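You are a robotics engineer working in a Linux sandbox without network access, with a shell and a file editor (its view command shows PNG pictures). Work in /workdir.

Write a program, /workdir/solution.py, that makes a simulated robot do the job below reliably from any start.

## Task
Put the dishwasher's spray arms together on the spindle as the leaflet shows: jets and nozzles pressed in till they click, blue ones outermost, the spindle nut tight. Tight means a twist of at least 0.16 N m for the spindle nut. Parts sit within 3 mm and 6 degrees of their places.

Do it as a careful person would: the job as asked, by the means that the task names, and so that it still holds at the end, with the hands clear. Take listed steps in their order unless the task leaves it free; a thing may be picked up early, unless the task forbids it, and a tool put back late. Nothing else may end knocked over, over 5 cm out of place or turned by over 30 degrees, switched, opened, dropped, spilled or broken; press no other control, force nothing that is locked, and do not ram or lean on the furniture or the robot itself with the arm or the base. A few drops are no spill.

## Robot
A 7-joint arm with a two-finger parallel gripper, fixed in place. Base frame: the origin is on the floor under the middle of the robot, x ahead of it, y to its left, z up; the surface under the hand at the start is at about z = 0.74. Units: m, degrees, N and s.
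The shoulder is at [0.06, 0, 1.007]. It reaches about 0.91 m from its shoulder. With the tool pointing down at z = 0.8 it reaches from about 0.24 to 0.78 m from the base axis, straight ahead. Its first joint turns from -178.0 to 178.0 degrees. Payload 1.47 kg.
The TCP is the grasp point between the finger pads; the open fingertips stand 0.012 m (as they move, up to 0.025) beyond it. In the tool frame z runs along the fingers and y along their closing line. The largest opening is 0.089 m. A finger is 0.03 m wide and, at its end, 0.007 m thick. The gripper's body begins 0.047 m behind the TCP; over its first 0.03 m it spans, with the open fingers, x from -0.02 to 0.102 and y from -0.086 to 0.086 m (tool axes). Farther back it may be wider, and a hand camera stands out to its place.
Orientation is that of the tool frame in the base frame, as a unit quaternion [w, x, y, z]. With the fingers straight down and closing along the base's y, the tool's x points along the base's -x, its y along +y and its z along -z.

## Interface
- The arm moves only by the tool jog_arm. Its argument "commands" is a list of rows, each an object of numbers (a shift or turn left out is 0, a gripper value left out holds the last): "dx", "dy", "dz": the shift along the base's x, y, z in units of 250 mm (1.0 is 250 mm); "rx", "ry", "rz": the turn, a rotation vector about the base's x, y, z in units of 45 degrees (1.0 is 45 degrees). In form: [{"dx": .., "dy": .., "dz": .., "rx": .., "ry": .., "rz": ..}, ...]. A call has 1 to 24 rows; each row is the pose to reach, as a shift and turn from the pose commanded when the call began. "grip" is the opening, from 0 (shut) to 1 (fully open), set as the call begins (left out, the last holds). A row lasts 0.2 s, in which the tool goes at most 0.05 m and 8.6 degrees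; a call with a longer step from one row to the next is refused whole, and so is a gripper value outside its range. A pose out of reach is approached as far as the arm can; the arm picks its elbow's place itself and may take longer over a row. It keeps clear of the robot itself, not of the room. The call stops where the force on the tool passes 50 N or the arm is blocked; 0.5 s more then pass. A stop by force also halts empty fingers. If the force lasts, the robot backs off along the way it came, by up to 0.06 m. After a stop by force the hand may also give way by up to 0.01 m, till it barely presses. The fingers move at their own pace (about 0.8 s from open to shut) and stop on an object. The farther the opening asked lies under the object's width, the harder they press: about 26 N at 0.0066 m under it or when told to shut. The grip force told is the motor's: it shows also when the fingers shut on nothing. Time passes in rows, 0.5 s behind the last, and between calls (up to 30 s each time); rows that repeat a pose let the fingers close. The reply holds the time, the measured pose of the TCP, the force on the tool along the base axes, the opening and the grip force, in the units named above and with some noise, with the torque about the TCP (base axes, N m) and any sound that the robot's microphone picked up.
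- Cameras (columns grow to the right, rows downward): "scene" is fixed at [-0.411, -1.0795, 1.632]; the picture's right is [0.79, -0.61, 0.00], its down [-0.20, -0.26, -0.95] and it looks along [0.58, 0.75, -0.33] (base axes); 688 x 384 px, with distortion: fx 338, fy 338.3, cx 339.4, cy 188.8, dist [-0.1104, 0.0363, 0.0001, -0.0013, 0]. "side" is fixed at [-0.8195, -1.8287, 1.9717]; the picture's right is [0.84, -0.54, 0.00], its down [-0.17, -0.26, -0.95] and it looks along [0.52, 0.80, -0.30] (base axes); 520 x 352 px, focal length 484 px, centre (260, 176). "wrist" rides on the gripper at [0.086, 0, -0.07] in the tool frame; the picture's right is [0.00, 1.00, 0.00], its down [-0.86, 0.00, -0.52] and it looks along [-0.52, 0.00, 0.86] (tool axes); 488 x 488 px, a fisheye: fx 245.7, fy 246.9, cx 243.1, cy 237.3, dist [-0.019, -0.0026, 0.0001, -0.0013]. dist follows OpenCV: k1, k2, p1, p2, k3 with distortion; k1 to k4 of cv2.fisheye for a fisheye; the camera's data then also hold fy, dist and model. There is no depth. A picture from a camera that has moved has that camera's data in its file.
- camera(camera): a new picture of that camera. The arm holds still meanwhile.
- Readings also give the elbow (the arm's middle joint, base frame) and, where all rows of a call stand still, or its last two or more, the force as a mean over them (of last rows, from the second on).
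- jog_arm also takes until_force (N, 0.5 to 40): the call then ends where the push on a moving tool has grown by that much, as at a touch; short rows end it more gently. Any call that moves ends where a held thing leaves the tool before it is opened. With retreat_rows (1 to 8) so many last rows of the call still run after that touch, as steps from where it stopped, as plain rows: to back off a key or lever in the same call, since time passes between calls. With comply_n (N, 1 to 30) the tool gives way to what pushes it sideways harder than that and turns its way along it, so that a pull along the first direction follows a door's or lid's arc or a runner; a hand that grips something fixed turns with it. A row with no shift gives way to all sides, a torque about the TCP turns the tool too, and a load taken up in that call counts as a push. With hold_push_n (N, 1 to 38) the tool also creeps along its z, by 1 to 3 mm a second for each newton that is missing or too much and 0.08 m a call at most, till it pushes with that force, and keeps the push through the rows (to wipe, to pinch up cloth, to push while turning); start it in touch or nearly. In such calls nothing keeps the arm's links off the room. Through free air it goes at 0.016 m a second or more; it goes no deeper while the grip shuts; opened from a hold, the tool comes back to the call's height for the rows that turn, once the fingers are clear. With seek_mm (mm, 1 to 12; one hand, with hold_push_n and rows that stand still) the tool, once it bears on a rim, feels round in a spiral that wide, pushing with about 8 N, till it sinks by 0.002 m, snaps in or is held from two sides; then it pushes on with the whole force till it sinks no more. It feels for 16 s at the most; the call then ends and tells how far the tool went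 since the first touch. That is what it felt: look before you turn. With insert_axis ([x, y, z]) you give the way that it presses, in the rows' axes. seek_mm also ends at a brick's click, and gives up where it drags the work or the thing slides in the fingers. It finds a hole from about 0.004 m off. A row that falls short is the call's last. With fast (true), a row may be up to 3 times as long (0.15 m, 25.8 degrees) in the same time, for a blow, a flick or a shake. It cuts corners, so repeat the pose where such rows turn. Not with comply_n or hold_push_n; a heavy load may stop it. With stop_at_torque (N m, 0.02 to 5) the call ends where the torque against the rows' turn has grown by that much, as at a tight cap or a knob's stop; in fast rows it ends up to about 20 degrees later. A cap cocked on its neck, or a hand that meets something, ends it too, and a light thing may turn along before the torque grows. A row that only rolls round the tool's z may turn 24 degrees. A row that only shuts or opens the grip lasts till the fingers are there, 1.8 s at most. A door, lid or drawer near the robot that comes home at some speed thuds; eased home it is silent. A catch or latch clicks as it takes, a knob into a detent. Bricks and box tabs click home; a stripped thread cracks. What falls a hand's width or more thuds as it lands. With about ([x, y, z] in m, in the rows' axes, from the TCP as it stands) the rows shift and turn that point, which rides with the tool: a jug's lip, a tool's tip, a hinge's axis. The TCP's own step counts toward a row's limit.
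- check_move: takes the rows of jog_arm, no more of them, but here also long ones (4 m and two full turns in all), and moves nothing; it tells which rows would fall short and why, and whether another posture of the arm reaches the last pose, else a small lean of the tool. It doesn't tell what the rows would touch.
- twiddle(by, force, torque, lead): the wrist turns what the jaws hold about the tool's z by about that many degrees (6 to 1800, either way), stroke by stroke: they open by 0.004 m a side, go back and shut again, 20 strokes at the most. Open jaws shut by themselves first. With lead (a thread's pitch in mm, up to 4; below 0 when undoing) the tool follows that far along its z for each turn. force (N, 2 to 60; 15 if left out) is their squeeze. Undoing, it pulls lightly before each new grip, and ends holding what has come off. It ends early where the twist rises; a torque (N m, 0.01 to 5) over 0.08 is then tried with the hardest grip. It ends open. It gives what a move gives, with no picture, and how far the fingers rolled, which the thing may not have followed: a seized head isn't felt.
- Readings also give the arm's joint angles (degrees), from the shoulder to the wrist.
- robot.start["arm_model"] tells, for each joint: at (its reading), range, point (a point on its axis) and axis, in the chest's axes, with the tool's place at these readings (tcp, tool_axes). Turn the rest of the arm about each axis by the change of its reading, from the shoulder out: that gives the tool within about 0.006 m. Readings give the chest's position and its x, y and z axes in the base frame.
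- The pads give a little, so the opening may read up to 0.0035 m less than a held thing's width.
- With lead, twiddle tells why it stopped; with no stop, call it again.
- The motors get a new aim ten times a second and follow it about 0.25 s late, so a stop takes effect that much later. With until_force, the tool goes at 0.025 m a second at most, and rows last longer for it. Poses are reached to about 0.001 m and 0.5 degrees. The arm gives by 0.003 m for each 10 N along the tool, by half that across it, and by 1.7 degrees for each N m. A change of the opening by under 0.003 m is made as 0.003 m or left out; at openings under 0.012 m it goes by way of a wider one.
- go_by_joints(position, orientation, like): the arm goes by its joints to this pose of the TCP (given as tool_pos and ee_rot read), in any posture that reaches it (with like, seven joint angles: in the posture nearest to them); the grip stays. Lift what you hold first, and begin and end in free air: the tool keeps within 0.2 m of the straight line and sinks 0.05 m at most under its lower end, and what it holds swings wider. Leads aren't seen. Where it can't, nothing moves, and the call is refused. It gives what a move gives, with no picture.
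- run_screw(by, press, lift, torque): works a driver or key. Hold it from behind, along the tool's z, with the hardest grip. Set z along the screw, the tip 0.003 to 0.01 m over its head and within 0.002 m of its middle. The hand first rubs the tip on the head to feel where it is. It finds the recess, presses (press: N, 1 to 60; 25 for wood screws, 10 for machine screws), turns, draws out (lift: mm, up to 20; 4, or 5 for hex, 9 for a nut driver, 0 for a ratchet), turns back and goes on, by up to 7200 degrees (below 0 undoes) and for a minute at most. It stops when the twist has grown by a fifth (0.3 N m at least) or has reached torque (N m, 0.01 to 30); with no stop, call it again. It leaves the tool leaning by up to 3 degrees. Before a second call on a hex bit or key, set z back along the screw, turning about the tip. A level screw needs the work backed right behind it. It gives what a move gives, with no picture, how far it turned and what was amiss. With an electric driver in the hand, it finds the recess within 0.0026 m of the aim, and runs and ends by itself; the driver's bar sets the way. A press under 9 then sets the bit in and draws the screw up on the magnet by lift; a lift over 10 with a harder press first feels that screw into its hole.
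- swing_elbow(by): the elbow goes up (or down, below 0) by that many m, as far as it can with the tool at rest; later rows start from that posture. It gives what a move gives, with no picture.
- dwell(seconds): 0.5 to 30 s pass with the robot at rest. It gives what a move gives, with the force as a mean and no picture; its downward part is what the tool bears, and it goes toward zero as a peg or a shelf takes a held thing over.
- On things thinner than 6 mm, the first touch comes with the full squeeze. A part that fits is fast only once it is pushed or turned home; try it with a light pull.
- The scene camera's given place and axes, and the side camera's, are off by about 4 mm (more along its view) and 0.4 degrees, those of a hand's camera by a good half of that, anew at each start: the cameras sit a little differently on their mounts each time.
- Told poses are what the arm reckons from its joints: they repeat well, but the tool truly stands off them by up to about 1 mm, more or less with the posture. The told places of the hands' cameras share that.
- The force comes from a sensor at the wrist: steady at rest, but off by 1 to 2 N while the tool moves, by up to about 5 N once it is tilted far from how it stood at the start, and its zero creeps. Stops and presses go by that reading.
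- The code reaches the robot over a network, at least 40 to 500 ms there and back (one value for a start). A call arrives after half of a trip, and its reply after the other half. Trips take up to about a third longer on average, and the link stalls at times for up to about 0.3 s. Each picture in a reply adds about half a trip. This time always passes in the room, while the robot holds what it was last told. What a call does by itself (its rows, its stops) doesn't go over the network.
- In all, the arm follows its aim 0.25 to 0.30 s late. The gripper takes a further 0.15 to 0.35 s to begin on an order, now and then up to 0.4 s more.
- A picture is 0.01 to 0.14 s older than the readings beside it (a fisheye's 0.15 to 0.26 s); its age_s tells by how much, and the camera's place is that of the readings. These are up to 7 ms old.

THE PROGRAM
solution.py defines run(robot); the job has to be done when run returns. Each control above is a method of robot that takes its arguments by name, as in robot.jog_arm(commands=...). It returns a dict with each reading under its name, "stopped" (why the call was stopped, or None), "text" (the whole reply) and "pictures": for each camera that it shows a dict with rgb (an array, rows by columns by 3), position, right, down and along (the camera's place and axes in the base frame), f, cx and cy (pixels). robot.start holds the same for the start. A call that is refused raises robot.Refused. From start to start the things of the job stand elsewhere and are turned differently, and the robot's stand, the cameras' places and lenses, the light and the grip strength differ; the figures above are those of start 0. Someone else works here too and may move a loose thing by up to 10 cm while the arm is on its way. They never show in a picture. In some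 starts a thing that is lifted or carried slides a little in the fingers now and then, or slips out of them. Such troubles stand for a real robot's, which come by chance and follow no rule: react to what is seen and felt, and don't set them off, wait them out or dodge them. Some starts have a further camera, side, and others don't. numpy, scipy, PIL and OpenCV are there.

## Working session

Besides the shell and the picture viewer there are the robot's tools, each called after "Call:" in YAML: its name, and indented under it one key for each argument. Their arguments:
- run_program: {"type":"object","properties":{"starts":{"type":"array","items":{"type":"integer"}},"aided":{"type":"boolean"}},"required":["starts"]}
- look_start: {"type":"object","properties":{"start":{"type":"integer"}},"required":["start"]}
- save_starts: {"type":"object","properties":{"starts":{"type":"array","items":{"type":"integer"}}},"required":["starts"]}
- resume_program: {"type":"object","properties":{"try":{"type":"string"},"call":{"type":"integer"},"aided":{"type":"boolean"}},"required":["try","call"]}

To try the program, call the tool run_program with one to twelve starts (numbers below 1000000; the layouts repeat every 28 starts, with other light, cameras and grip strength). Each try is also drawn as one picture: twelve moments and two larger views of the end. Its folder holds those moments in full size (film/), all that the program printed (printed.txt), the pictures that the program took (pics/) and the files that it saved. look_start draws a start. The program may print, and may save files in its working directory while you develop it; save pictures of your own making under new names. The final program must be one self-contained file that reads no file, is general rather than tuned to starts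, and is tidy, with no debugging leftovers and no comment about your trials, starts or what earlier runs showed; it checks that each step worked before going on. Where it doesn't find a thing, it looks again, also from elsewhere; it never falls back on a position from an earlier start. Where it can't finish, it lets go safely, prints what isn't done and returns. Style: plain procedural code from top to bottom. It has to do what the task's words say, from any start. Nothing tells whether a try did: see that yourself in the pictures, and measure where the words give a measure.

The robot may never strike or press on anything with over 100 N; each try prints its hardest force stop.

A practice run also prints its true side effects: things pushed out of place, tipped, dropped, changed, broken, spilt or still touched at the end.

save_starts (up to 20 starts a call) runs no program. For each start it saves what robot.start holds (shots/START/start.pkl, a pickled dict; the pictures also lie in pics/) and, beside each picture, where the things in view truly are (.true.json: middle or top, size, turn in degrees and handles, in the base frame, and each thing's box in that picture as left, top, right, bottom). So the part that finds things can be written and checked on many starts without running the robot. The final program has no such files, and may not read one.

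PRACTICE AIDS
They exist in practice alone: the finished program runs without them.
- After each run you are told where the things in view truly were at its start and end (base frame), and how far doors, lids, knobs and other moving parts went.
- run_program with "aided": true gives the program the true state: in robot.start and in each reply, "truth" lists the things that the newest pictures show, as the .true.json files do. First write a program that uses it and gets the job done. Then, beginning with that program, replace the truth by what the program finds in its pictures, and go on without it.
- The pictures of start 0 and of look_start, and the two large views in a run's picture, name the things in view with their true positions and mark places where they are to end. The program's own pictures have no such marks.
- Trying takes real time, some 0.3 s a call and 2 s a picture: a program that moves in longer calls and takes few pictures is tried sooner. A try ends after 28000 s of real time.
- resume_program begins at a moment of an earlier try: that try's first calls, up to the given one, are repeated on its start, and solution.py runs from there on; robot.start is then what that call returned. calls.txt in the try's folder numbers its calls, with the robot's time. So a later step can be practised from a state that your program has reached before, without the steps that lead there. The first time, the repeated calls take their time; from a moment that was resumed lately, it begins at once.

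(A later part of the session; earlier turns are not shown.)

```bash
cd /workdir && cat src/j_job.py
```

```text
# ---------------------------------------------------------------- taking and laying down

STACK = {'ring': 35, 'wide arm': 45, 'spacer': 69, 'narrow arm': 93, 'nut': 119}
HEADINGS = {'wide arm': 90, 'narrow arm': 60}


def loose_parts(kind=None):
    return [part for part in WORLD['parts'] if not part.get('mounted') and kind in (None, part['kind'])]


def level_frame(part):
    """A frame on the part's middle that only turns about the vertical, as far as the part's shape shows that turn."""
    axis = part['R'][:, 0] if part['kind'] in ARMS else part['R'][:, 2] if is_lying(part) else X
    return np.r_[middle_of(part)[:2], 0], rot(2, heading(axis))


def follow(grasp, before, part):
    """The grasp, shifted and turned as the part has been found to be."""
    (a, A), (b, B) = level_frame(before), level_frame(part)
    return dict(grasp, p=b + B @ A.T @ (grasp['p'] - a), R=B @ A.T @ grasp['R'])


def look_again(part, view):
    """Brings a part and the small ones around it up to date; one that has gone calls for a new survey."""
    if part['kind'] in ARMS:
        freedoms = resting_freedoms(part['kind'], part['R'])
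        part['p'], part['R'], support = fit(part['kind'], part['p'], part['R'], [view], freedoms, (6, 4, 3, 2, 1.5))
        note('arm again', support)
        if support < 0.5:
            forget(part)
    refresh(view, middle_of(part), 0.06)
    if not any(part is other for other in WORLD['parts']):
        raise Trouble(f"the {part['kind']} is no longer where it was")


def take(part, grasp):
    """Picks a part up. If it does not lie as was thought, that is noted and the answer is False."""
    note('TAKE', part['kind'], middle_of(part) / MM, 'axis', part['R'][:, 2], 'tool', grasp['R'][:, 2], 'total', grasp['total'], grasp['skew'])
    if abs(WORLD['now']['width'] - grasp['open']) > 0.002:
        grip(grasp['open'])
    travel(grasp['p'] + HOVER * Z, grasp['R'], grasp['q'])
    before, above = dict(part), look()
    look_again(part, above)
    if norm(middle_of(part) - middle_of(before)) > 0.005 or angle_between(part['R'][:, 2], before['R'][:, 2]) > 15:
        note('changed', middle_of(part) / MM, part['R'][:, 2])
        return False
    grasp, others = follow(grasp, before, part), [s for s in solids([part]) if s is not WORLD['fixed']['table']]
    if hand_gap(grasp['p'] + np.linspace(0, HOVER, 7)[:, None] * Z, grasp['R'], hand_balls(grasp['open']), others).min() < -0.0003:
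        note('no room')
        return False
    line(grasp['p'] + 0.035 * Z, grasp['R'])
    touched = line(grasp['p'], grasp['R'], step=0.005, until_force=5)
    if pose()[0][2] > grasp['p'][2] + 0.003:
        WORLD['failed'].append((grasp['p'], grasp['R']))
        raise Trouble(f"the hand met something on its way down to the {part['kind']}")
    before, beside = dict(part), look()
    beside['clear'] = beside['open']
    freedoms = resting_freedoms(part['kind'], part['R']) + shifts(MM, Z)
    support = fit(part['kind'], part['p'], part['R'], [beside], freedoms)[2]
    p, R, _ = fit(part['kind'], part['p'], part['R'], [above, beside], freedoms)
    note('beside', support, (p - part['p']) / MM, angle_between(part['R'][:, 2], R[:, 2]))
    if support > 0.45 and norm((p - part['p'])[:2]) < 0.003:
        part.update(p=p, R=R)
        grasp = follow(grasp, before, part)
        if not touched and norm(grasp['p'] - WORLD['aim'][0]) > 0.7 * MM:
            line(grasp['p'], grasp['R'])
        if (0.012 if grasp['skew'] else grasp['width'] - 0.004) < grip(0) < grasp['width'] + 0.003:
            forget(part)
            WORLD['held'] = dict(gripped(part, *pose()), width=WORLD['now']['width'])
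            line(WORLD['aim'][0] + 0.03 * Z)
            return True
        grip(grasp['open'])
    WORLD['failed'].append((grasp['p'], grasp['R']))
    line(pose()[0] + HOVER * Z)
    look_again(part, look())
    return False


def held_pose():
    p, R = pose()
    return p + R @ WORLD['held']['p'], R @ WORLD['held']['R']


def let_go(play=0.008):
    WORLD['held'] = None
    grip(WORLD['now']['width'] + play)


def seat_on_spindle(kind):
    return dict(p=WORLD['spindle'] + STACK[kind] * MM * Z, R=rot(2, HEADINGS.get(kind, 0)), rise=(142 - STACK[kind]) * MM,
                sag=0, tilt=EYE3, beside=[])


def seat_in_arm(arm, hole):
    """A hole in a mounted arm. Under a push there the arm tips on its hub, so that the hole sags and tilts outward."""
    sizes, outward = ARMS[arm['kind']], arm['R'][:, 0] * np.sign(hole[0])
    return dict(p=arm['p'] + arm['R'] @ hole, R=arm['R'], rise=0.025, outward=outward,
                sag=sizes['tips'] * (abs(hole[0]) - sizes['hub'] * MM), tilt=swing(Z, Z + sizes['tips'] * outward),
                beside=[WORLD['fixed']['table']] + [solid for other in mounted_arms() if other is not arm for solid in solids_of(other)])


def arms_to_come(kind):
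    """The solids of the arms, with their jets, that go on the spindle before a part of this kind has its turn."""
    earlier = list(COUNTS)[:list(COUNTS).index(kind)]
    return [solid for arm in ARMS if arm in earlier and not mounted_part(arm)
            for solid in solids_of(dict(seat_on_spindle(arm), kind=arm, filled=holes_of(arm)))]


def ways_to_lay(held):
    """Poses of the tool that lay a held part on free table in front of the spindle, the nearest first."""
    kind, axis, down = held['kind'], held['R'][:, 2], held['down']
    if kind in PLUGS and abs(axis @ down) > 0.5:
        down = unit(Z - axis * axis[2] + 1e-3 * X)
    elif kind not in PLUGS and abs(axis[2]) > 0.5:
        down = axis * np.sign(axis[2])
    if down[2] < 0.6:
        down = 0.6 * Z + 0.8 * unit(down * [1, 1, 0])
    (x, y, _), (here, facing) = WORLD['spindle'], pose()
    spots = level_grid((0.38, y - 0.36), (x - 0.06, y + 0.37), 0.02, TABLE).reshape(-1, 3)
    others, body, ways = [s for s in solids() if s is not WORLD['fixed']['table']], part_balls(held), []
    for yaw in range(0, 360, 30):
        R = tool(yaw) @ swing(down, Z)
        lowest = (np.vstack([hull_of_part(held), fingertips(held['width'])]) @ R.T)[:, 2].min()
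        places = spots - R @ middle_of(held) * [1, 1, 0] - lowest * Z
        room = hand_gap(places, R, body, others)
        cost = (norm(places - here) / 0.2 + norm(turn_of(R @ facing.T)) / 120 + (0.05 - room) / 0.015
                + np.maximum(np.abs(norm(spots[:, :2]) - 0.52) - 0.08, 0) / 0.04 + np.maximum(spots[:, 0] - x + 0.14, 0) / 0.04)
        ways += [(c, p, R) for c, p, gap in zip(cost, places, room) if gap > 0.012]
    return sorted(ways, key=lambda way: way[0])


def lay_down():
    """Lays the held part where the hand can get at it later on."""
    held, among = WORLD['held'], solids()
    later, balls = among + arms_to_come(held['kind']), np.vstack([hand_balls(held['width'] + 0.014), part_balls(held)])
    above = [solid for solid in later if solid is not WORLD['fixed']['table']]
    for _, p, R in ways_to_lay(held)[:400]:
        if hand_gap(p + np.linspace(0, 0.1, 6)[:, None] * Z, R, balls, above).min() < 0.008:
            continue
        q, strain = strain_at(p, R, among, 0.035, joints())
        laid = dict(held, p=p + R @ held['p'], R=R @ held['R'])
        if strain < 4 and plan(laid, later):
            break
    else:
        raise Trouble(f"there is no free place for the {held['kind']}")
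    travel(p + 0.035 * Z, R, q)
    view = look()
    measure_held(view)
    refresh(view, middle_of(laid), 0.05)
    if hand_gap(p, R, balls, [s for part in loose_parts() for s in solids_of(part)]) < 0.002:
        raise Trouble('something has been put in the way')
    line(p - 0.002 * Z, R, step=0.004, until_force=5)
    p, R = held_pose()
    if hull_of_part(dict(held, p=p, R=R))[:, 2].min() > TABLE + 0.006:
        raise Trouble('something has been put in the way')
    let_go(0.012)
    WORLD['parts'].append(dict(kind=held['kind'], p=p, R=R, merit=0))
    line(pose()[0] + 0.04 * Z)


def turn_arm(arm, headings):
    """Takes a mounted arm by one end and turns it on the spindle, to the first of these headings that the hand can manage."""
    axle, width, end = np.r_[arm['p'][:2], 0], girth(arm['kind']), (ARMS[arm['kind']]['reach'] - 20) * MM
    among, ways = solids([arm]), []
    for to in headings:
        by = wrapped(2 * (to - heading(arm['R'][:, 0]))) / 2
        sweep = rot(2, np.linspace(0, by, int(abs(by) / 8) + 2))
        for x, yaw, pitch in itertools.product((0.08, -0.08, 0.11, -0.11, end, -end), (0, 180), (0, 25, -10)):
            R = tool(heading(arm['R'][:, 0]) + yaw, pitch)
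            p = arm['p'] + arm['R'] @ [x, 0, 0.008] - R[:, 2] * tip_of(width)
            path, facings = axle + sweep @ (p - axle), sweep @ R
            if min(hand_gap(path + z * Z, facings, hand_balls(width + 0.016), among).min() for z in (0, 0.02, 0.04)) > 0.003:
                q, strain = strain_at(p, R, among, 0.04, joints())
                final, last = best_posture(path[-1], facings[-1], among, q, 1 / 10)
                if q is not None and last < STRAIN and norm(final - q) < 30 + 1.5 * abs(by):
                    ways.append((max(strain, last) + abs(pitch) / 20 - 10 * abs(x), path, facings, q))
        if ways:
            break
    else:
        raise Trouble(f"the hand cannot turn the {arm['kind']}")
    _, path, facings, q = min(ways, key=lambda way: way[0])
    grip(width + 0.016)
    travel(path[0] + 0.04 * Z, facings[0], q)
    if line(path[0], step=0.005, until_force=5) or abs(grip(0) - width) > 0.003:
        raise Trouble(f"the {arm['kind']} could not be taken")
    for p, R in zip(path[1:], facings[1:]):
        line(p, R)
    arm['R'] = sweep[-1] @ arm['R']
    grip(width + 0.016)
    line(path[-1] + 0.04 * Z)
    look_at_arms()


def any_grasp(part, among):
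    return plan(part, among) or (is_lying(part) and plan(part, among, skew=True))


def move_aside(part):
    """Lays a part elsewhere; if the hand cannot get at it, what is in the way is moved or turned first."""
    grasp = any_grasp(part, solids([part]))
    if not grasp:
        arms = mounted_arms()
        if arms and any_grasp(part, solids([part, *arms])):
            bearing = heading(middle_of(part) - WORLD['spindle'])
            look_at_arms()
            for arm in arms:
                if abs(wrapped(2 * (heading(arm['R'][:, 0]) - bearing))) < 100:
                    turn_arm(arm, bearing + np.array([90, 60, -60, 45, -45]))
            grasp = any_grasp(part, solids([part]))
    if not grasp:
        gaps = [(clearance(middle_of(part)[None], 0, solids_of(other)), other) for other in loose_parts() if other is not part]
        near = [other for gap, other in sorted(gaps, key=lambda pair: pair[0]) if gap < 0.05]
        for other in sorted(near, key=lambda other: not any_grasp(part, solids([part, other]))):
            grasp = any_grasp(other, solids([other]))
            if grasp:
                part = other
                break
        else:
            raise Trouble(f"the hand cannot get at the {part['kind']}")
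    if take(part, grasp):
        lay_down()


def square_arms():
    """Turns the mounted arms to the headings that the leaflet shows."""
    for arm in mounted_arms():
        if abs(wrapped(2 * (heading(arm['R'][:, 0]) - HEADINGS[arm['kind']]))) > 2 * 3:
            turn_arm(arm, [HEADINGS[arm['kind']]])


def clear_the_way():
    """Lays aside the parts that the arms would put out of reach once they are on the spindle."""
    for _ in range(20):
        for part in loose_parts():
            if part['kind'] != 'wide arm' and not part.get('handy'):
                grasp = plan(part, solids([part]) + arms_to_come(part['kind']))
                part['handy'] = bool(grasp) and (grasp['total'] < 3 or grasp['total'] < plan(part, solids([part]))['total'] + 1.5)
                if not part['handy']:
                    move_aside(part)
                    break
        else:
            return


def fetch(kind, seat):
    """Takes a part of this kind in a grasp that suits its seat; one that lies badly is first laid elsewhere."""
    for _ in range(6):
        parts = sorted(loose_parts(kind), key=lambda part: abs(norm(part['p'][:2]) - 0.52))
        if not parts:
            raise Trouble(f'no {kind} is to be seen')
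        for part in parts:
            grasp = plan_direct(part, seat, solids([part]))
            if grasp:
                break
        if not grasp:
            move_aside(parts[0])
            square_arms()
        elif take(part, grasp):
            return
    raise Trouble(f'no {kind} could be taken')


# ---------------------------------------------------------------- putting parts in place

def measure_held(view):
    """Measures how the held part sits in the fingers: as before, slid by its weight or by a push, or swung between the pads."""
    held = WORLD['held']
    kind, p, R = held['kind'], held['p'], held['R']
    seen = dict(view, eye=WORLD['eye'], axes=WORLD['axes'], clear=view['open'])
    ray, square = unit(middle_of(held) - WORLD['eye']), shifts(0.4 * MM, Y) + turns(1, X, Z)
    tries = [fit(kind, p, R, [seen], shifts(MM, np.cross(ray, Y)) + shifts(0.2 * MM, ray) + turns(1, Y) + square)]
    for way, slides in ((-Z @ view['R'], (0, 3, 6, 9)), (held['down'], (3, 6, 9)), (R[:, 2], (3, 6, 9, 12))):
        way = unit(way * [1, 0, 1])
        freedoms = shifts(2 * MM, way) + shifts(0.5 * MM, np.cross(way, Y)) + turns(3, Y) + square
        tries += [fit(kind, p + slide * MM * way, R, [seen], freedoms) for slide in slides]
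    for turn in rot(1, (12, -12, 24, -24, 36, -36, 50, -50)) if kind in PLUGS else ():
        freedoms = shifts(1.5 * MM, np.cross(ray, Y)) + shifts(0.5 * MM, ray) + turns(5, Y) + square
        tries.append(fit(kind, p + 0.006 * (R - turn @ R)[:, 2], turn @ R, [seen], freedoms))
    p, R, support = max(tries, key=lambda t: t[2] - (t is not tries[0]) * (0.1 + norm(t[0] - held['p']) / 0.04))
    note('held', held['kind'], np.array([t[2] for t in tries]), (p - held['p']) / MM, turn_of(R @ held['R'].T), 'at', p / MM, R[:, 2] * 100)
    if support > 0.35:
        held['p'], held['R'] = p, R
    note(check_held())
    return support


def carry(seat):
    """Brings the held part over its seat, and takes a picture there."""
    held = WORLD['held']
    ways = deliveries(held, seat, solids(), -0.0005, 1.5 * STRAIN)
    if not ways:
        raise Trouble(f"the {held['kind']} cannot be brought to its place in this grasp")
    _, R, q = min(ways, key=lambda way: way[0] + norm(way[2] - joints()) / 150)
    travel(*hand_for(held, seat['p'] + seat['rise'] * Z, R), q)
    view = look()
    measure_held(view)
    return view


def aimed(p, axis=Z):
    """The tool's pose that puts the held part at p with its axis along the given one, by the least turn."""
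    R = WORLD['aim'][1] @ WORLD['held']['R']
    return hand_for(WORLD['held'], p, swing(R[:, 2], axis) @ R)


def height_over(p):
    return held_pose()[0][2] - p[2]


def thread_on(kind):
    """Lowers a ring, an arm or a sleeve down the spindle till it bears on its seat."""
    seat = seat_on_spindle(kind)
    fetch(kind, seat)
    carry(seat)
    line(*aimed(seat['p'] + (seat['rise'] - 0.008) * Z))
    for _ in range(4):
        line(np.r_[WORLD['aim'][0][:2], pose()[0][2] - height_over(seat['p']) - 0.008], step=0.005, until_force=7)
        note('seated', (held_pose()[0] - seat['p']) / MM)
        if height_over(seat['p']) < 0.012:
            turn = wrapped(2 * (heading(held_pose()[1][:, 0]) - heading(seat['R'][:, 0]))) / 2
            WORLD['parts'].append(dict(kind=kind, p=seat['p'], R=rot(2, turn) @ seat['R'], mounted=True, filled=[]))
            let_go(0.012)
            line(pose()[0] + 0.03 * Z)
            return
        command('jog_arm', commands=[row()] * 2, hold_push_n=6, seek_mm=4, insert_axis=[0, 0, -1])
    raise Trouble(f'the {kind} sticks on the spindle')


def heard(sound):
    return any(text.startswith('heard') and sound in text for text in WORLD['now']['text'].split('\n'))


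def push_home(kind, arm, hole):
    """Presses a jet or a nozzle that stands in its hole with the shut fingertips, till it clicks."""
    seat, among, ways = seat_in_arm(arm, hole), solids([arm]), []
    axis = seat['tilt'] @ Z
    above = (PROFILES[kind][-1][1] * MM + tip_of(0)) * axis
    for yaw in range(0, 360, 30):
        p, R = seat['p'] + above - seat['sag'] * Z, seat['tilt'] @ tool(yaw)
        q, strain = strain_at(p, R, among, seat['sag'] + 0.035, joints())
        ways.append((strain + 2 * abs(R[:, 0] @ seat['outward']) + max(0.01 - hand_gap(p, R, hand_balls(0), among), 0) / MM, R, q))
    _, R, q = min(ways, key=lambda way: way[0])
    grip(0)
    travel(seat['p'] + above + 0.035 * Z, R, q)
    measure_arm(arm, [look()])
    start = seat_in_arm(arm, hole)['p'] + above + 0.013 * Z
    line(start, R)
    for force in (22, 30, 37):
        line(WORLD['aim'][0] - 0.045 * Z, step=0.002, until_force=force)
        clicked = heard('snap')
        if clicked:
            break
    line(pose()[0] + (seat['sag'] + 0.008) * Z, step=0.004)
    line(start + 0.025 * Z)
    views = [look()]
    measure_arm(arm, views)
    if not clicked and standing_proud(kind, arm, hole, views) > 0.002:
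        raise Trouble(f'the {kind} does not click')
    arm['filled'].append(hole)


def standing_proud(kind, arm, hole, views):
    """How far a jet or a nozzle stands proud of its hole; without end if there is none."""
    seat, profile = seat_in_arm(arm, hole)['p'], PROFILES[kind]
    PROFILES['head'], RIMS['head'] = [(r, h) for r, h in profile[3:]], RIMS[kind]
    freedoms = shifts(0.5 * MM, X, Y) + shifts(1.5 * MM, Z) + turns(1.5, X, Y)
    p, _, support = max((fit('head', seat + h * MM * Z, EYE3, close_views(views, seat, 2), freedoms) for h in (0, 2.5, 5, 7.5)), key=lambda t: t[2])
    note('proud', kind, support, (p - seat) / MM)
    return p[2] - seat[2] if support > 0.5 else np.inf


def miss_of(arm, hole, view):
    """Where the tip of a held jet or nozzle that bears on the arm's top is, from its hole: in the base frame."""
    measure_held(view)
    p, R = arm_pose(arm, [view], seat_in_arm(arm, hole)['tilt'])
    at, turn = held_pose()
    tip = at - 0.010 * turn[:, 2]
    ray, miss = tip - view['eye'], tip - p - R @ hole
    note('tip', miss @ R / MM)
    return miss - ray * (miss @ R[:, 2]) / (ray @ R[:, 2])


def press_in(kind, arm, hole):
    """Sets a jet or a nozzle into its hole and presses till it clicks."""
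    fetch(kind, seat_in_arm(arm, hole))
    view = carry(seat_in_arm(arm, hole))
    for farther in (0, 0, 1.5, -1.5, 3, -3):
        measure_arm(arm, [view])
        seat = seat_in_arm(arm, hole)
        spot = seat['p'] + 0.7 * MM * seat['outward'] + farther * MM * unit((held_pose()[0] - view['eye']) * [1, 1, 0])
        line(*aimed(spot + 0.016 * Z, seat['tilt'] @ Z))
        line(WORLD['aim'][0] - (0.024 + seat['sag']) * Z, step=0.003, until_force=8)
        note('high', height_over(spot - seat['sag'] * Z) / MM)
        if heard('snap') or height_over(spot - seat['sag'] * Z) < 0.0078:
            break
        line(pose()[0] + (seat['sag'] + 0.015) * Z)
        view = look()
        measure_held(view)
    else:
        raise Trouble(f'the {kind} does not find its hole')
    if not heard('snap'):
        line(WORLD['aim'][0] - 0.04 * Z, step=0.002, until_force=21)
    clicked, flip = heard('snap'), round((heading(arm['R'][:, 0]) - HEADINGS[arm['kind']]) / 180)
    if abs(heading(arm['R'][:, 0]) - HEADINGS[arm['kind']] - 180 * flip) < 3:
        arm.update(p=seat_on_spindle(arm['kind'])['p'], R=rot(2, HEADINGS[arm['kind']] + 180 * flip))
    if clicked:
        arm['filled'].append(hole)
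    p, R = aimed(seat_in_arm(arm, hole)['p'])
    line(p, R, step=0.005)
    if not clicked:
        if not line(p - 0.007 * seat['outward'], step=0.002, until_force=4):
            raise Trouble(f'the {kind} is not in its hole')
        line(p, R)
    let_go()
    line(WORLD['aim'][0] + 0.03 * Z)
    if not clicked:
        push_home(kind, arm, hole)


def nut_height(guess):
    """How high the nut stands on the spindle, by a picture taken between the open fingers."""
    view = look()
    freedoms = shifts(0.5 * MM, X, Y) + shifts(2 * MM, Z) + turns(1, X, Y)
    p, _, support = max((fit('nut', WORLD['spindle'] + (guess + h * MM) * Z, EYE3, [view], freedoms) for h in (0, 3, -3, 6, -6)), key=lambda t: t[2])
    note('nut height', support, (p - WORLD['spindle']) / MM)
    return p[2] - TABLE if support > 0.35 else np.inf


def screw_on():
    """Sets the nut on the spindle's thread and turns it till it is tight."""
    seat = seat_on_spindle('nut')
    fetch('nut', seat)
    carry(seat)
    line(*aimed(seat['p'] + 0.011 * Z))
    for _ in range(3):
        line(WORLD['aim'][0] - (height_over(seat['p']) + 0.005) * Z, step=0.002, until_force=4)
        note('nut', (held_pose()[0] - seat['p']) / MM)
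        if height_over(seat['p']) < 0.0035:
            break
        command('jog_arm', commands=[row()] * 2, hold_push_n=5, seek_mm=3, insert_axis=[0, 0, -1])
    else:
        raise Trouble('the nut does not go onto the spindle')
    WORLD['held'] = None
    for _ in range(4):
        stopped = command('twiddle', by=1260, lead=1.25, torque=0.28)['stopped']
        height = nut_height(pose()[0][2] - TABLE - tip_of(girth('nut')) - 0.002)
        show('nut')
        if stopped and 'twist' in stopped:
            break
    WORLD['parts'].append(dict(kind='nut', p=WORLD['spindle'] + 0.112 * Z, R=EYE3, mounted=True))
    line(pose()[0] + 0.04 * Z)


# ---------------------------------------------------------------- the job

def steps():
    """The leaflet's steps, each as the part's kind and, for a jet or a nozzle, its arm and hole."""
    wide, narrow = holes_of('wide arm'), holes_of('narrow arm')
    return ([('ring', None, None), ('wide arm', None, None)]
            + [('grey jet', 'wide arm', hole) for hole in wide[:4]] + [('blue jet', 'wide arm', hole) for hole in wide[4:]]
            + [('spacer', None, None), ('narrow arm', None, None)]
            + [('nozzle', 'narrow arm', hole) for hole in narrow] + [('nut', None, None)])


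def do_step(kind, arm, hole):
    if kind == 'wide arm':
        clear_the_way()
    if kind in ('spacer', 'nut'):
        views = look_at_arms()
        for other in mounted_arms():
            for filled in holes_of(other['kind']):
                standing_proud('nozzle' if other['kind'] == 'narrow arm' else 'grey jet', other, filled, views)
        square_arms()
    if kind == 'nut':
        screw_on()
    elif arm:
        press_in(kind, mounted_part(arm), hole)
    else:
        thread_on(kind)


def recover(again):
    """Frees the hand after a step has gone wrong, and looks at everything anew."""
    command('dwell', seconds=1)
    if WORLD['held'] and WORLD['now']['width'] < WORLD['held']['width'] - 0.004:
        WORLD['held'] = None
    if not WORLD['held'] and WORLD['now']['grip_force'] > 5:
        grip(WORLD['now']['width'] + 0.012)
    if pose()[0][2] < TABLE + 0.17:
        line(pose()[0] + 0.03 * Z, step=0.01)
    if WORLD['held']:
        lay_down()
    views = scan(again)
    for arm in mounted_arms()[::-1]:
        measure_arm(arm, views)
    survey(views)
    note(overview())


def run(robot):
    WORLD.update(robot=robot, now=robot.start, eye=CAMERA_AT, axes=CAMERA_AXES, parts=[], held=None, failed=[],
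                 fixed={'table': block((0.65, 0, TABLE - 0.1), (0.42, 1.5, 0.1))})
    WORLD['aim'] = pose()
    first_look()
    survey(scan(0))
    note(overview())
    for step in steps():
        for attempt in range(5):
            try:
                if attempt:
                    recover(attempt - 1)
                note('STEP', step)
                do_step(*step)
                break
            except Trouble as trouble:
                print(f'{step[0]}: {trouble}')
        else:
            return
    look_at_arms()
```

```bash
cd /workdir && cat src/d_fit.py src/e_shapes.py src/i_survey.py
```

```text
# ---------------------------------------------------------------- the camera

def project(view, points):
    x, y, z = np.moveaxis((points - view['eye']) @ view['axes'].T, -1, 0)
    r = np.hypot(x, y) + 1e-12
    t = np.arctan2(r, z)
    k, tt = view['dist'], t * t
    scale = t * (1 + tt * (k[0] + tt * (k[1] + tt * (k[2] + tt * k[3])))) / r
    return np.stack([view['cx'] + view['f'] * scale * x, view['cy'] + view['fy'] * scale * y], -1)


def sample(image, pixels, method=cv2.INTER_LINEAR):
    return cv2.remap(image, pixels.astype(np.float32), None, method)


def circle(centre, radius, count=24):
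    """Points of a level circle, each with its tangent."""
    spokes = rot(2, np.arange(count) * 360 / count)
    return np.hstack([centre + radius * spokes[:, :, 0], spokes[:, :, 1]])


def stroke(a, b, count):
    """Points of a straight edge, each with its tangent."""
    a, b = np.array(a, float), np.array(b, float)
    along = (np.arange(count)[:, None] + 0.5) / count
    return np.hstack([a + along * (b - a), np.tile(unit(b - a), (count, 1))])


def outline(kind, eye):
    """The edges of a part that show from eye, in the part's own frame."""
    if kind in WIRES:
        return WIRES[kind]
    profile, rims = np.array(PROFILES[kind]) * MM, np.array(RIMS.get(kind, ())) * MM
    edges = [circle(h * Z, r, 24 if r < 0.02 else 48) for r, h in profile]
    for (r0, h0), (r1, h1) in zip(profile, profile[1:]):
        graze = (r0 + (r1 - r0) * (eye[2] - h0) / max(h1 - h0, 1e-9)) / max(norm(eye[:2]), 1e-9)
        if h1 > h0 and abs(graze) < 1:
            for side in (1, -1):
                spoke = rot(2, heading(eye) + side * np.degrees(np.arccos(graze)))[:, 0]
                edges.append(stroke(r0 * spoke + h0 * Z, r1 * spoke + h1 * Z, min(int((h1 - h0) / 0.0015) + 1, 20)))

    def meets(points, distances):
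        ray = points[:, None, :3] + unit(eye - points[:, :3])[:, None] * distances[:, None]
        girth = np.interp(ray[..., 2], profile[:, 1] + 1e-8 * np.arange(len(profile)), profile[:, 0], 0, 0)
        return (norm(ray[..., :2]) < girth - 1e-5).any(1)

    edges = np.vstack(edges)
    edges = np.vstack([edges[~meets(edges, -np.geomspace(1e-4, 0.003, 6))]]
                      + [circle(h * Z, r, 24 if r < 0.02 else 48) for r, h in rims if eye[2] > h + 0.02])
    return edges[~meets(edges, np.geomspace(1e-4, 0.15, 50))]


def find_edges(view, edges, reach):
    """For each expected edge point the nearest clear edge in the picture: its place, normal and weight."""
    pixels = project(view, edges[:, :3])
    along = unit(project(view, edges[:, :3] + 1e-4 * edges[:, 3:]) - pixels)
    normal = along[:, ::-1] * [1, -1]
    steps = np.arange(-reach - 0.75, reach + 0.76, 0.25)
    grid = pixels[:, None] + steps[:, None] * normal[:, None]
    colour = sum(sample(view['rgb'], grid + s * along[:, None], cv2.INTER_CUBIC) for s in (-0.7, 0, 0.7)) / 3
    slope, steps = norm(colour[:, 4:] - colour[:, :-4]), steps[3:-3]
    before, here, after = slope[:, :-2], slope[:, 1:-1], slope[:, 2:]
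    merit = here * (here >= before) * (here > after) * np.exp(-0.7 * (steps / reach) ** 2)
    best = np.arange(len(edges)), merit.argmax(1)
    offset = steps[best[1]] + np.clip((before - after) / (8 * (before - 2 * here + after) - 1e-9), -0.2, 0.2)[best]
    weight = np.clip((here[best] - 4) / 14, 0, 1) * (merit[best] > 0)
    seen = sample(view['clear'], pixels[None])[0] > 0.99
    return pixels + offset[:, None] * normal, normal, weight * seen, seen


def shifts(size, *directions):
    return [np.r_[size * np.asarray(d, float), 0, 0, 0] for d in directions]


def turns(size, *axes):
    return [np.r_[0, 0, 0, size * np.asarray(a, float)] for a in axes]


def fit(kind, p, R, views, freedoms, reaches=(3, 2, 1.5, 1.5)):
    """Moves a part's outline onto the pictures' edges, along freedoms that are scaled to their likely size.

    Returns the pose and the share of the outline that the pictures bear out.
    """
    basis, x = np.array(freedoms), np.zeros(len(freedoms))

    def placed(amounts):
        move = amounts @ basis
        return p + move[:3], turned(move[3:]) @ R

    def misses(amounts):
        at, turn = placed(amounts)
        return np.concatenate([np.sum((project(v, at + own @ turn.T) - spot) * normal, 1) for v, own, spot, normal in found])

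    for reach in reaches:
        at, turn = placed(x)
        found, weights, seen = [], [], 0
        for view in views:
            own = outline(kind, (view['eye'] - at) @ turn)
            spot, normal, weight, shown = find_edges(view, np.hstack([at + own[:, :3] @ turn.T, own[:, 3:] @ turn.T]), reach)
            found.append((view, own[:, :3], spot, normal))
            weights.append(weight)
            seen += shown.sum()
        weights, miss = np.concatenate(weights), misses(x)
        slopes = np.stack([(misses(x + 0.01 * e) - miss) / 0.01 for e in np.eye(len(x))], 1)
        step = np.zeros(len(x))
        for spread in (0.7, 0.4, 0.25, 0.2, 0.2):
            trust = weights / (1 + ((miss + slopes @ step) / (spread * reach)) ** 2) ** 2 / 0.5 ** 2
            step = -np.linalg.solve(slopes.T * trust @ slopes + np.eye(len(x)), slopes.T * trust @ miss + x)
        x = x + step
    return *placed(x), float(weights @ (np.abs(miss + slopes @ step) < 0.7) / max(seen, 12))


# ---------------------------------------------------------------- the shapes (mm, upright, from the face that they seat on)

JET = [(3.4, -10), (4.8, -8.3), (4.8, 0), (9, 0), (9, 12), (7, 14)]
PROFILES = {
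    'grey jet': JET,
    'blue jet': JET,
    'nozzle': [(2.5, -10), (3.8, -8.3), (3.8, 0), (7.5, 0), (7.5, 11), (5.5, 13)],
    'ring': [(18, 0), (18, 10)],
    'spacer': [(12, 0), (12, 24)],
    'nut': [(16, 0), (16, 18)],
    'spindle': [(45, 0), (45, 7), (20, 7), (20, 35), (6, 35), (6, 112), (4, 112), (4, 126)],
}
RIMS = {'ring': [(18, 10), (6.7, 10)], 'spacer': [(12, 24), (6.7, 24)], 'nut': [(4.5, 18)],
        'grey jet': [(7, 14), (2.2, 14)], 'blue jet': [(7, 14), (2.2, 14)], 'nozzle': [(5.5, 13), (1.8, 13)],
        'spindle': [(45, 7), (20, 35), (4, 126)]}
PLUGS = ('grey jet', 'blue jet', 'nozzle')
ARMS = {
    'wide arm': dict(reach=180, side=18, deck=18, hub=17, top=24, bore=5.15, holes=(50, 100, 150), rings=(150,), head=(7, 14), tips=0.07),
    'narrow arm': dict(reach=155, side=12, deck=14, hub=11, top=18, bore=4.2, holes=(60, 125), rings=(), head=(5.5, 13), tips=0.097),
}
COUNTS = {'ring': 1, 'wide arm': 1, 'grey jet': 4, 'blue jet': 2, 'spacer': 1, 'narrow arm': 1, 'nozzle': 4, 'nut': 1}
RACK_HOLES = [np.array([x, y, 16]) * MM for x in range(-100, 101, 50) for y in (-25, 25)]


def in_metres(edges):
    return np.vstack(edges) * [MM, MM, MM, 1, 1, 1]


def frame(x, y, z, long, short):
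    return ([stroke([-x, s * y, z], [x, s * y, z], long) for s in (1, -1)]
            + [stroke([s * x, -y, z], [s * x, y, z], short) for s in (1, -1)])


def holes_of(kind):
    return [np.array([side * x, 0, ARMS[kind]['deck']]) * MM for x in ARMS[kind]['holes'] for side in (1, -1)]


def arm_edges(kind, filled=()):
    """The edges on top of an arm, with a head in place of each hole that is filled."""
    arm = ARMS[kind]
    edges = frame(arm['reach'] - 12, arm['side'], arm['deck'], 50, 10) + [circle(arm['top'] * Z, r) for r in (arm['hub'], 6.7)]
    for hole in holes_of(kind):
        radius, height = arm['head'] if any(norm(hole - other) < MM for other in filled) else (arm['bore'], 0)
        edges += [circle(hole / MM + height * Z, radius)] + [circle(hole / MM, 12.4)] * (round(abs(hole[0]) / MM) in arm['rings'])
    return in_metres(edges)


WIRES = {kind: arm_edges(kind) for kind in ARMS}
WIRES['rack'] = in_metres(frame(125, 45, 16, 50, 20) + [circle(hole / MM, 6.1, 12) for hole in RACK_HOLES])
WIRES['foot'] = in_metres([circle(7 * Z, 45, 90)])
WIRES['leaflet'] = in_metres([stroke([0, -210, 3], [0, 210, 3], 100)])


# ---------------------------------------------------------------- looking around

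def camera_over(x, y, z, pitch, yaw=0.0):
    R = tool(yaw, pitch)
    return np.array([x, y, z]) - R @ CAMERA_AT, R


def close_views(views, p, most=4):
    ranked = sorted(views, key=lambda view: -worth(view, p))
    return ranked[:1] + [view for view in ranked[1:most] if worth(view, p) > 0.1]


def locate(kind, views, low, high, yaws, avoid, model=None):
    """Finds a big thing by its outline and measures it."""
    score, p, R = search(kind, views, low, high, yaws, avoid)
    note('locate', kind, score)
    if score < 0.45:
        raise Trouble(f'the {model or kind} is not to be seen')
    freedoms = shifts(3 * MM, X, Y) + shifts(0.3 * MM, Z) + turns(2, Z) * (len(yaws) > 1)
    p, R, _ = fit(model or kind, p, R, close_views(views, p), freedoms)
    return dict(kind=model or kind, p=p, R=R)


def map_fixtures(views):
    fixed = WORLD['fixed']
    rack = locate('rack', views, (0.45, -0.4), (0.85, 0.6), range(-8, 9, 2), ())
    fixed['rack'] = block(rack['p'] + 0.008 * Z, (0.125, 0.045, 0.008), rack['R'])
    spindle = locate('foot', views, (0.45, rack['p'][1] - 0.5), (0.85, rack['p'][1]), [0], [fixed['rack']], 'spindle')
    fixed.update({f'spindle {i}': solid for i, solid in enumerate(solids_of(spindle))})
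    WORLD['spindle'] = p = np.r_[spindle['p'][:2], TABLE]
    WORLD['area'] = np.array([0.28, p[1] - 0.47]), np.array([0.98, p[1] + 0.47])


def map_arms(views, kinds):
    for kind in kinds:
        avoid = [solid for name, solid in WORLD['fixed'].items() if name != 'table']
        avoid += [solid for part in WORLD['parts'] if part['kind'] in ARMS for solid in solids_of(part)]
        WORLD['parts'].append(locate(kind, views, *WORLD['area'], np.arange(0, 180, 1.5), avoid))


def map_surroundings(views):
    """Enters the leaflet, which leans back behind the spindle, and the work places to either side."""
    x, y, _ = WORLD['spindle']
    avoid = [solid for solid in solids() if solid is not WORLD['fixed']['table']]
    _, p, R = search('leaflet', views, (x + 0.1, y - 0.3), (1.0, y + 0.2), range(-10, 11), avoid)
    lean = rot(1, 30)
    WORLD['fixed']['leaflet'] = block(p + R @ lean @ [0.045, 0, 0.15], (0.05, 0.22, 0.16), R @ lean)
    for side, name in ((1, 'left'), (-1, 'right')):
        WORLD['fixed'][f'things {name}'] = block((x + 0.05, y + side * 0.77, TABLE), (0.19, 0.3, 0.05))
        WORLD['fixed'][f'leaflet {name}'] = block((x + 0.14, y + side * 0.79, TABLE) + lean @ [0.05, 0, 0.15], (0.05, 0.3, 0.16), lean)


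def scan(again):
    """Pictures of the whole work place from two rows of places above it; from other places when it is looked at again."""
    x, y, _ = WORLD['spindle']
    rows = (((0.03, 1.03, 15), (-0.17, 1.03, 18)), ((0.08, 1.0, 15), (-0.22, 0.99, 25)))[again % 2]
    asides = ((-0.3, -0.08, 0.14, 0.34), (-0.36, -0.19, 0.03, 0.22, 0.4))[again % 2]
    grip(WIDEST)
    views = []
    for (ahead, z, pitch), order in zip(rows, (1, -1)):
        for aside in asides[::order]:
            across = np.clip(y + aside, -0.42, 0.45)
            p, R = camera_over(min(x + ahead, np.sqrt(0.85 ** 2 - across ** 2)), across, z, pitch)
            (line if views else travel)(p, R)
            views.append(look())
    return views


def first_look():
    """Calibrates the camera from high above the table, and finds the spindle and the rack."""
    WORLD['fixed']['unseen'] = block((0.75, 0, TABLE), (0.5, 1.5, 0.15))
    grip(WIDEST)
    pictures = []
    for x, y in ((0.6, -0.15), (0.6, 0.2), (0.62, 0.4), (0.68, 0), (0.6, -0.35)):
        (line if pictures else travel)(*camera_over(x, y, 1.12, 15))
        pictures.append((WORLD['robot'].camera(camera='wrist')['pictures']['wrist'], pose()[0], WORLD['now']['width']))
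        if len(pictures) > 1:
            try:
                calibrate([make_view(*picture) for picture in pictures], WORLD['now']['width'])
                map_fixtures([make_view(*picture) for picture in pictures])
            except Trouble:
                continue
            del WORLD['fixed']['unseen']
            return
    raise Trouble('the spindle is not to be seen')


def survey(views):
    """Finds all the parts that are not yet in place."""
    WORLD['parts'] = mounted = [part for part in WORLD['parts'] if part.get('mounted')]
    if not mounted:
        map_fixtures(views)
    map_arms(views, [kind for kind in ARMS if not mounted_part(kind)])
    if 'leaflet' not in WORLD['fixed']:
        map_surroundings(views)
    WORLD['parts'] += [part for part in small_parts(views, *WORLD['area']) if part['merit'] > 1.1]


def arm_pose(arm, views, tilt=EYE3):
    """Measures how a mounted arm has turned on the spindle, and how it tilts."""
    seat, facing, seen = seat_on_spindle(arm['kind'])['p'], heading(arm['R'][:, 0]), []
    lifted = seat + norm(tilt[:2, 2]) * ARMS[arm['kind']]['hub'] * MM * Z
    WIRES['mounted arm'] = arm_edges(arm['kind'], arm['filled'])
    above = [solid for part in WORLD['parts'] if part.get('mounted') and STACK[part['kind']] > STACK[arm['kind']] for solid in solids_of(part)]
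    for view in close_views(views, seat, 2):
        seen.append(dict(view, clear=view['clear'].copy()))
        for solid in above:
            blot(seen[-1]['clear'], view, hull_of(solid, 0.001))
    for turns_tried in (range(-4, 5, 2), range(-90, 90, 2)):
        tries = []
        for R in rot(2, np.array(turns_tried)) @ tilt @ rot(2, facing):
            freedoms = shifts(0.7 * MM, X, Y) + shifts(0.3 * MM, Z) + turns(3, Z) + turns(1, R[:, 1]) + turns(0.5 if tilt is EYE3 else 1.5, R[:, 0])
            tries.append(fit('mounted arm', lifted, R, seen, freedoms, (5, 3, 2, 1.5, 1.5)))
        p, R, support = max(tries, key=lambda t: t[2])
        note('arm', arm['kind'], support, (p - seat) / MM, heading(R[:, 0]), R[2, :2] * 57.3)
        if support > 0.55:
            break
    if support < 0.4:
        raise Trouble(f"the {arm['kind']} is not to be seen on the spindle")
    return p, R


def measure_arm(arm, views):
    arm['p'], arm['R'] = arm_pose(arm, views)


def mounted_arms():
    return [arm for arm in map(mounted_part, ARMS) if arm]


def look_at_arms():
    """Measures the mounted arms from above; turning one drags the other along."""
    x, y, _ = WORLD['spindle']
    grip(WIDEST)
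    travel(*camera_over(x - 0.03, y, 1.06, 15))
    views = [look()]
    for arm in mounted_arms()[::-1]:
        measure_arm(arm, views)
    return views


def mounted_part(kind):
    return next((part for part in WORLD['parts'] if part['kind'] == kind and part.get('mounted')), None)


def forget(part):
    WORLD['parts'] = [other for other in WORLD['parts'] if other is not part]


def refresh(view, centre, reach):
    """Brings the small loose parts around a place up to date with a new picture."""
    fresh = [part for part in small_parts([view], centre - reach - 0.02, centre + reach + 0.02) if part['merit'] > 1.1]
    for part in list(WORLD['parts']):
        if part['kind'] in ARMS or part.get('mounted'):
            continue
        spot = middle_of(part)
        same = next((new for new in fresh if new['kind'] == part['kind'] and norm(middle_of(new) - spot) < 0.012), None)
        flat, counts = top_view(view, TINT_OF[part['kind']], level_grid(spot - 0.012, spot + 0.012, MM, spot[2]))
        if same:
            fresh = [new for new in fresh if new is not same]
            if same['merit'] > part['merit'] - 0.15 or norm(spot - centre) < 0.012:
                part.update(same)
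        elif norm((spot - centre)[:2]) < reach and counts.mean() > 0.6 and (flat * counts).mean() < 0.15:
            forget(part)
    WORLD['parts'] += [new for new in fresh if new['merit'] > 1.35 and clearance(middle_of(new)[None], 0, solids()) > 0]
```

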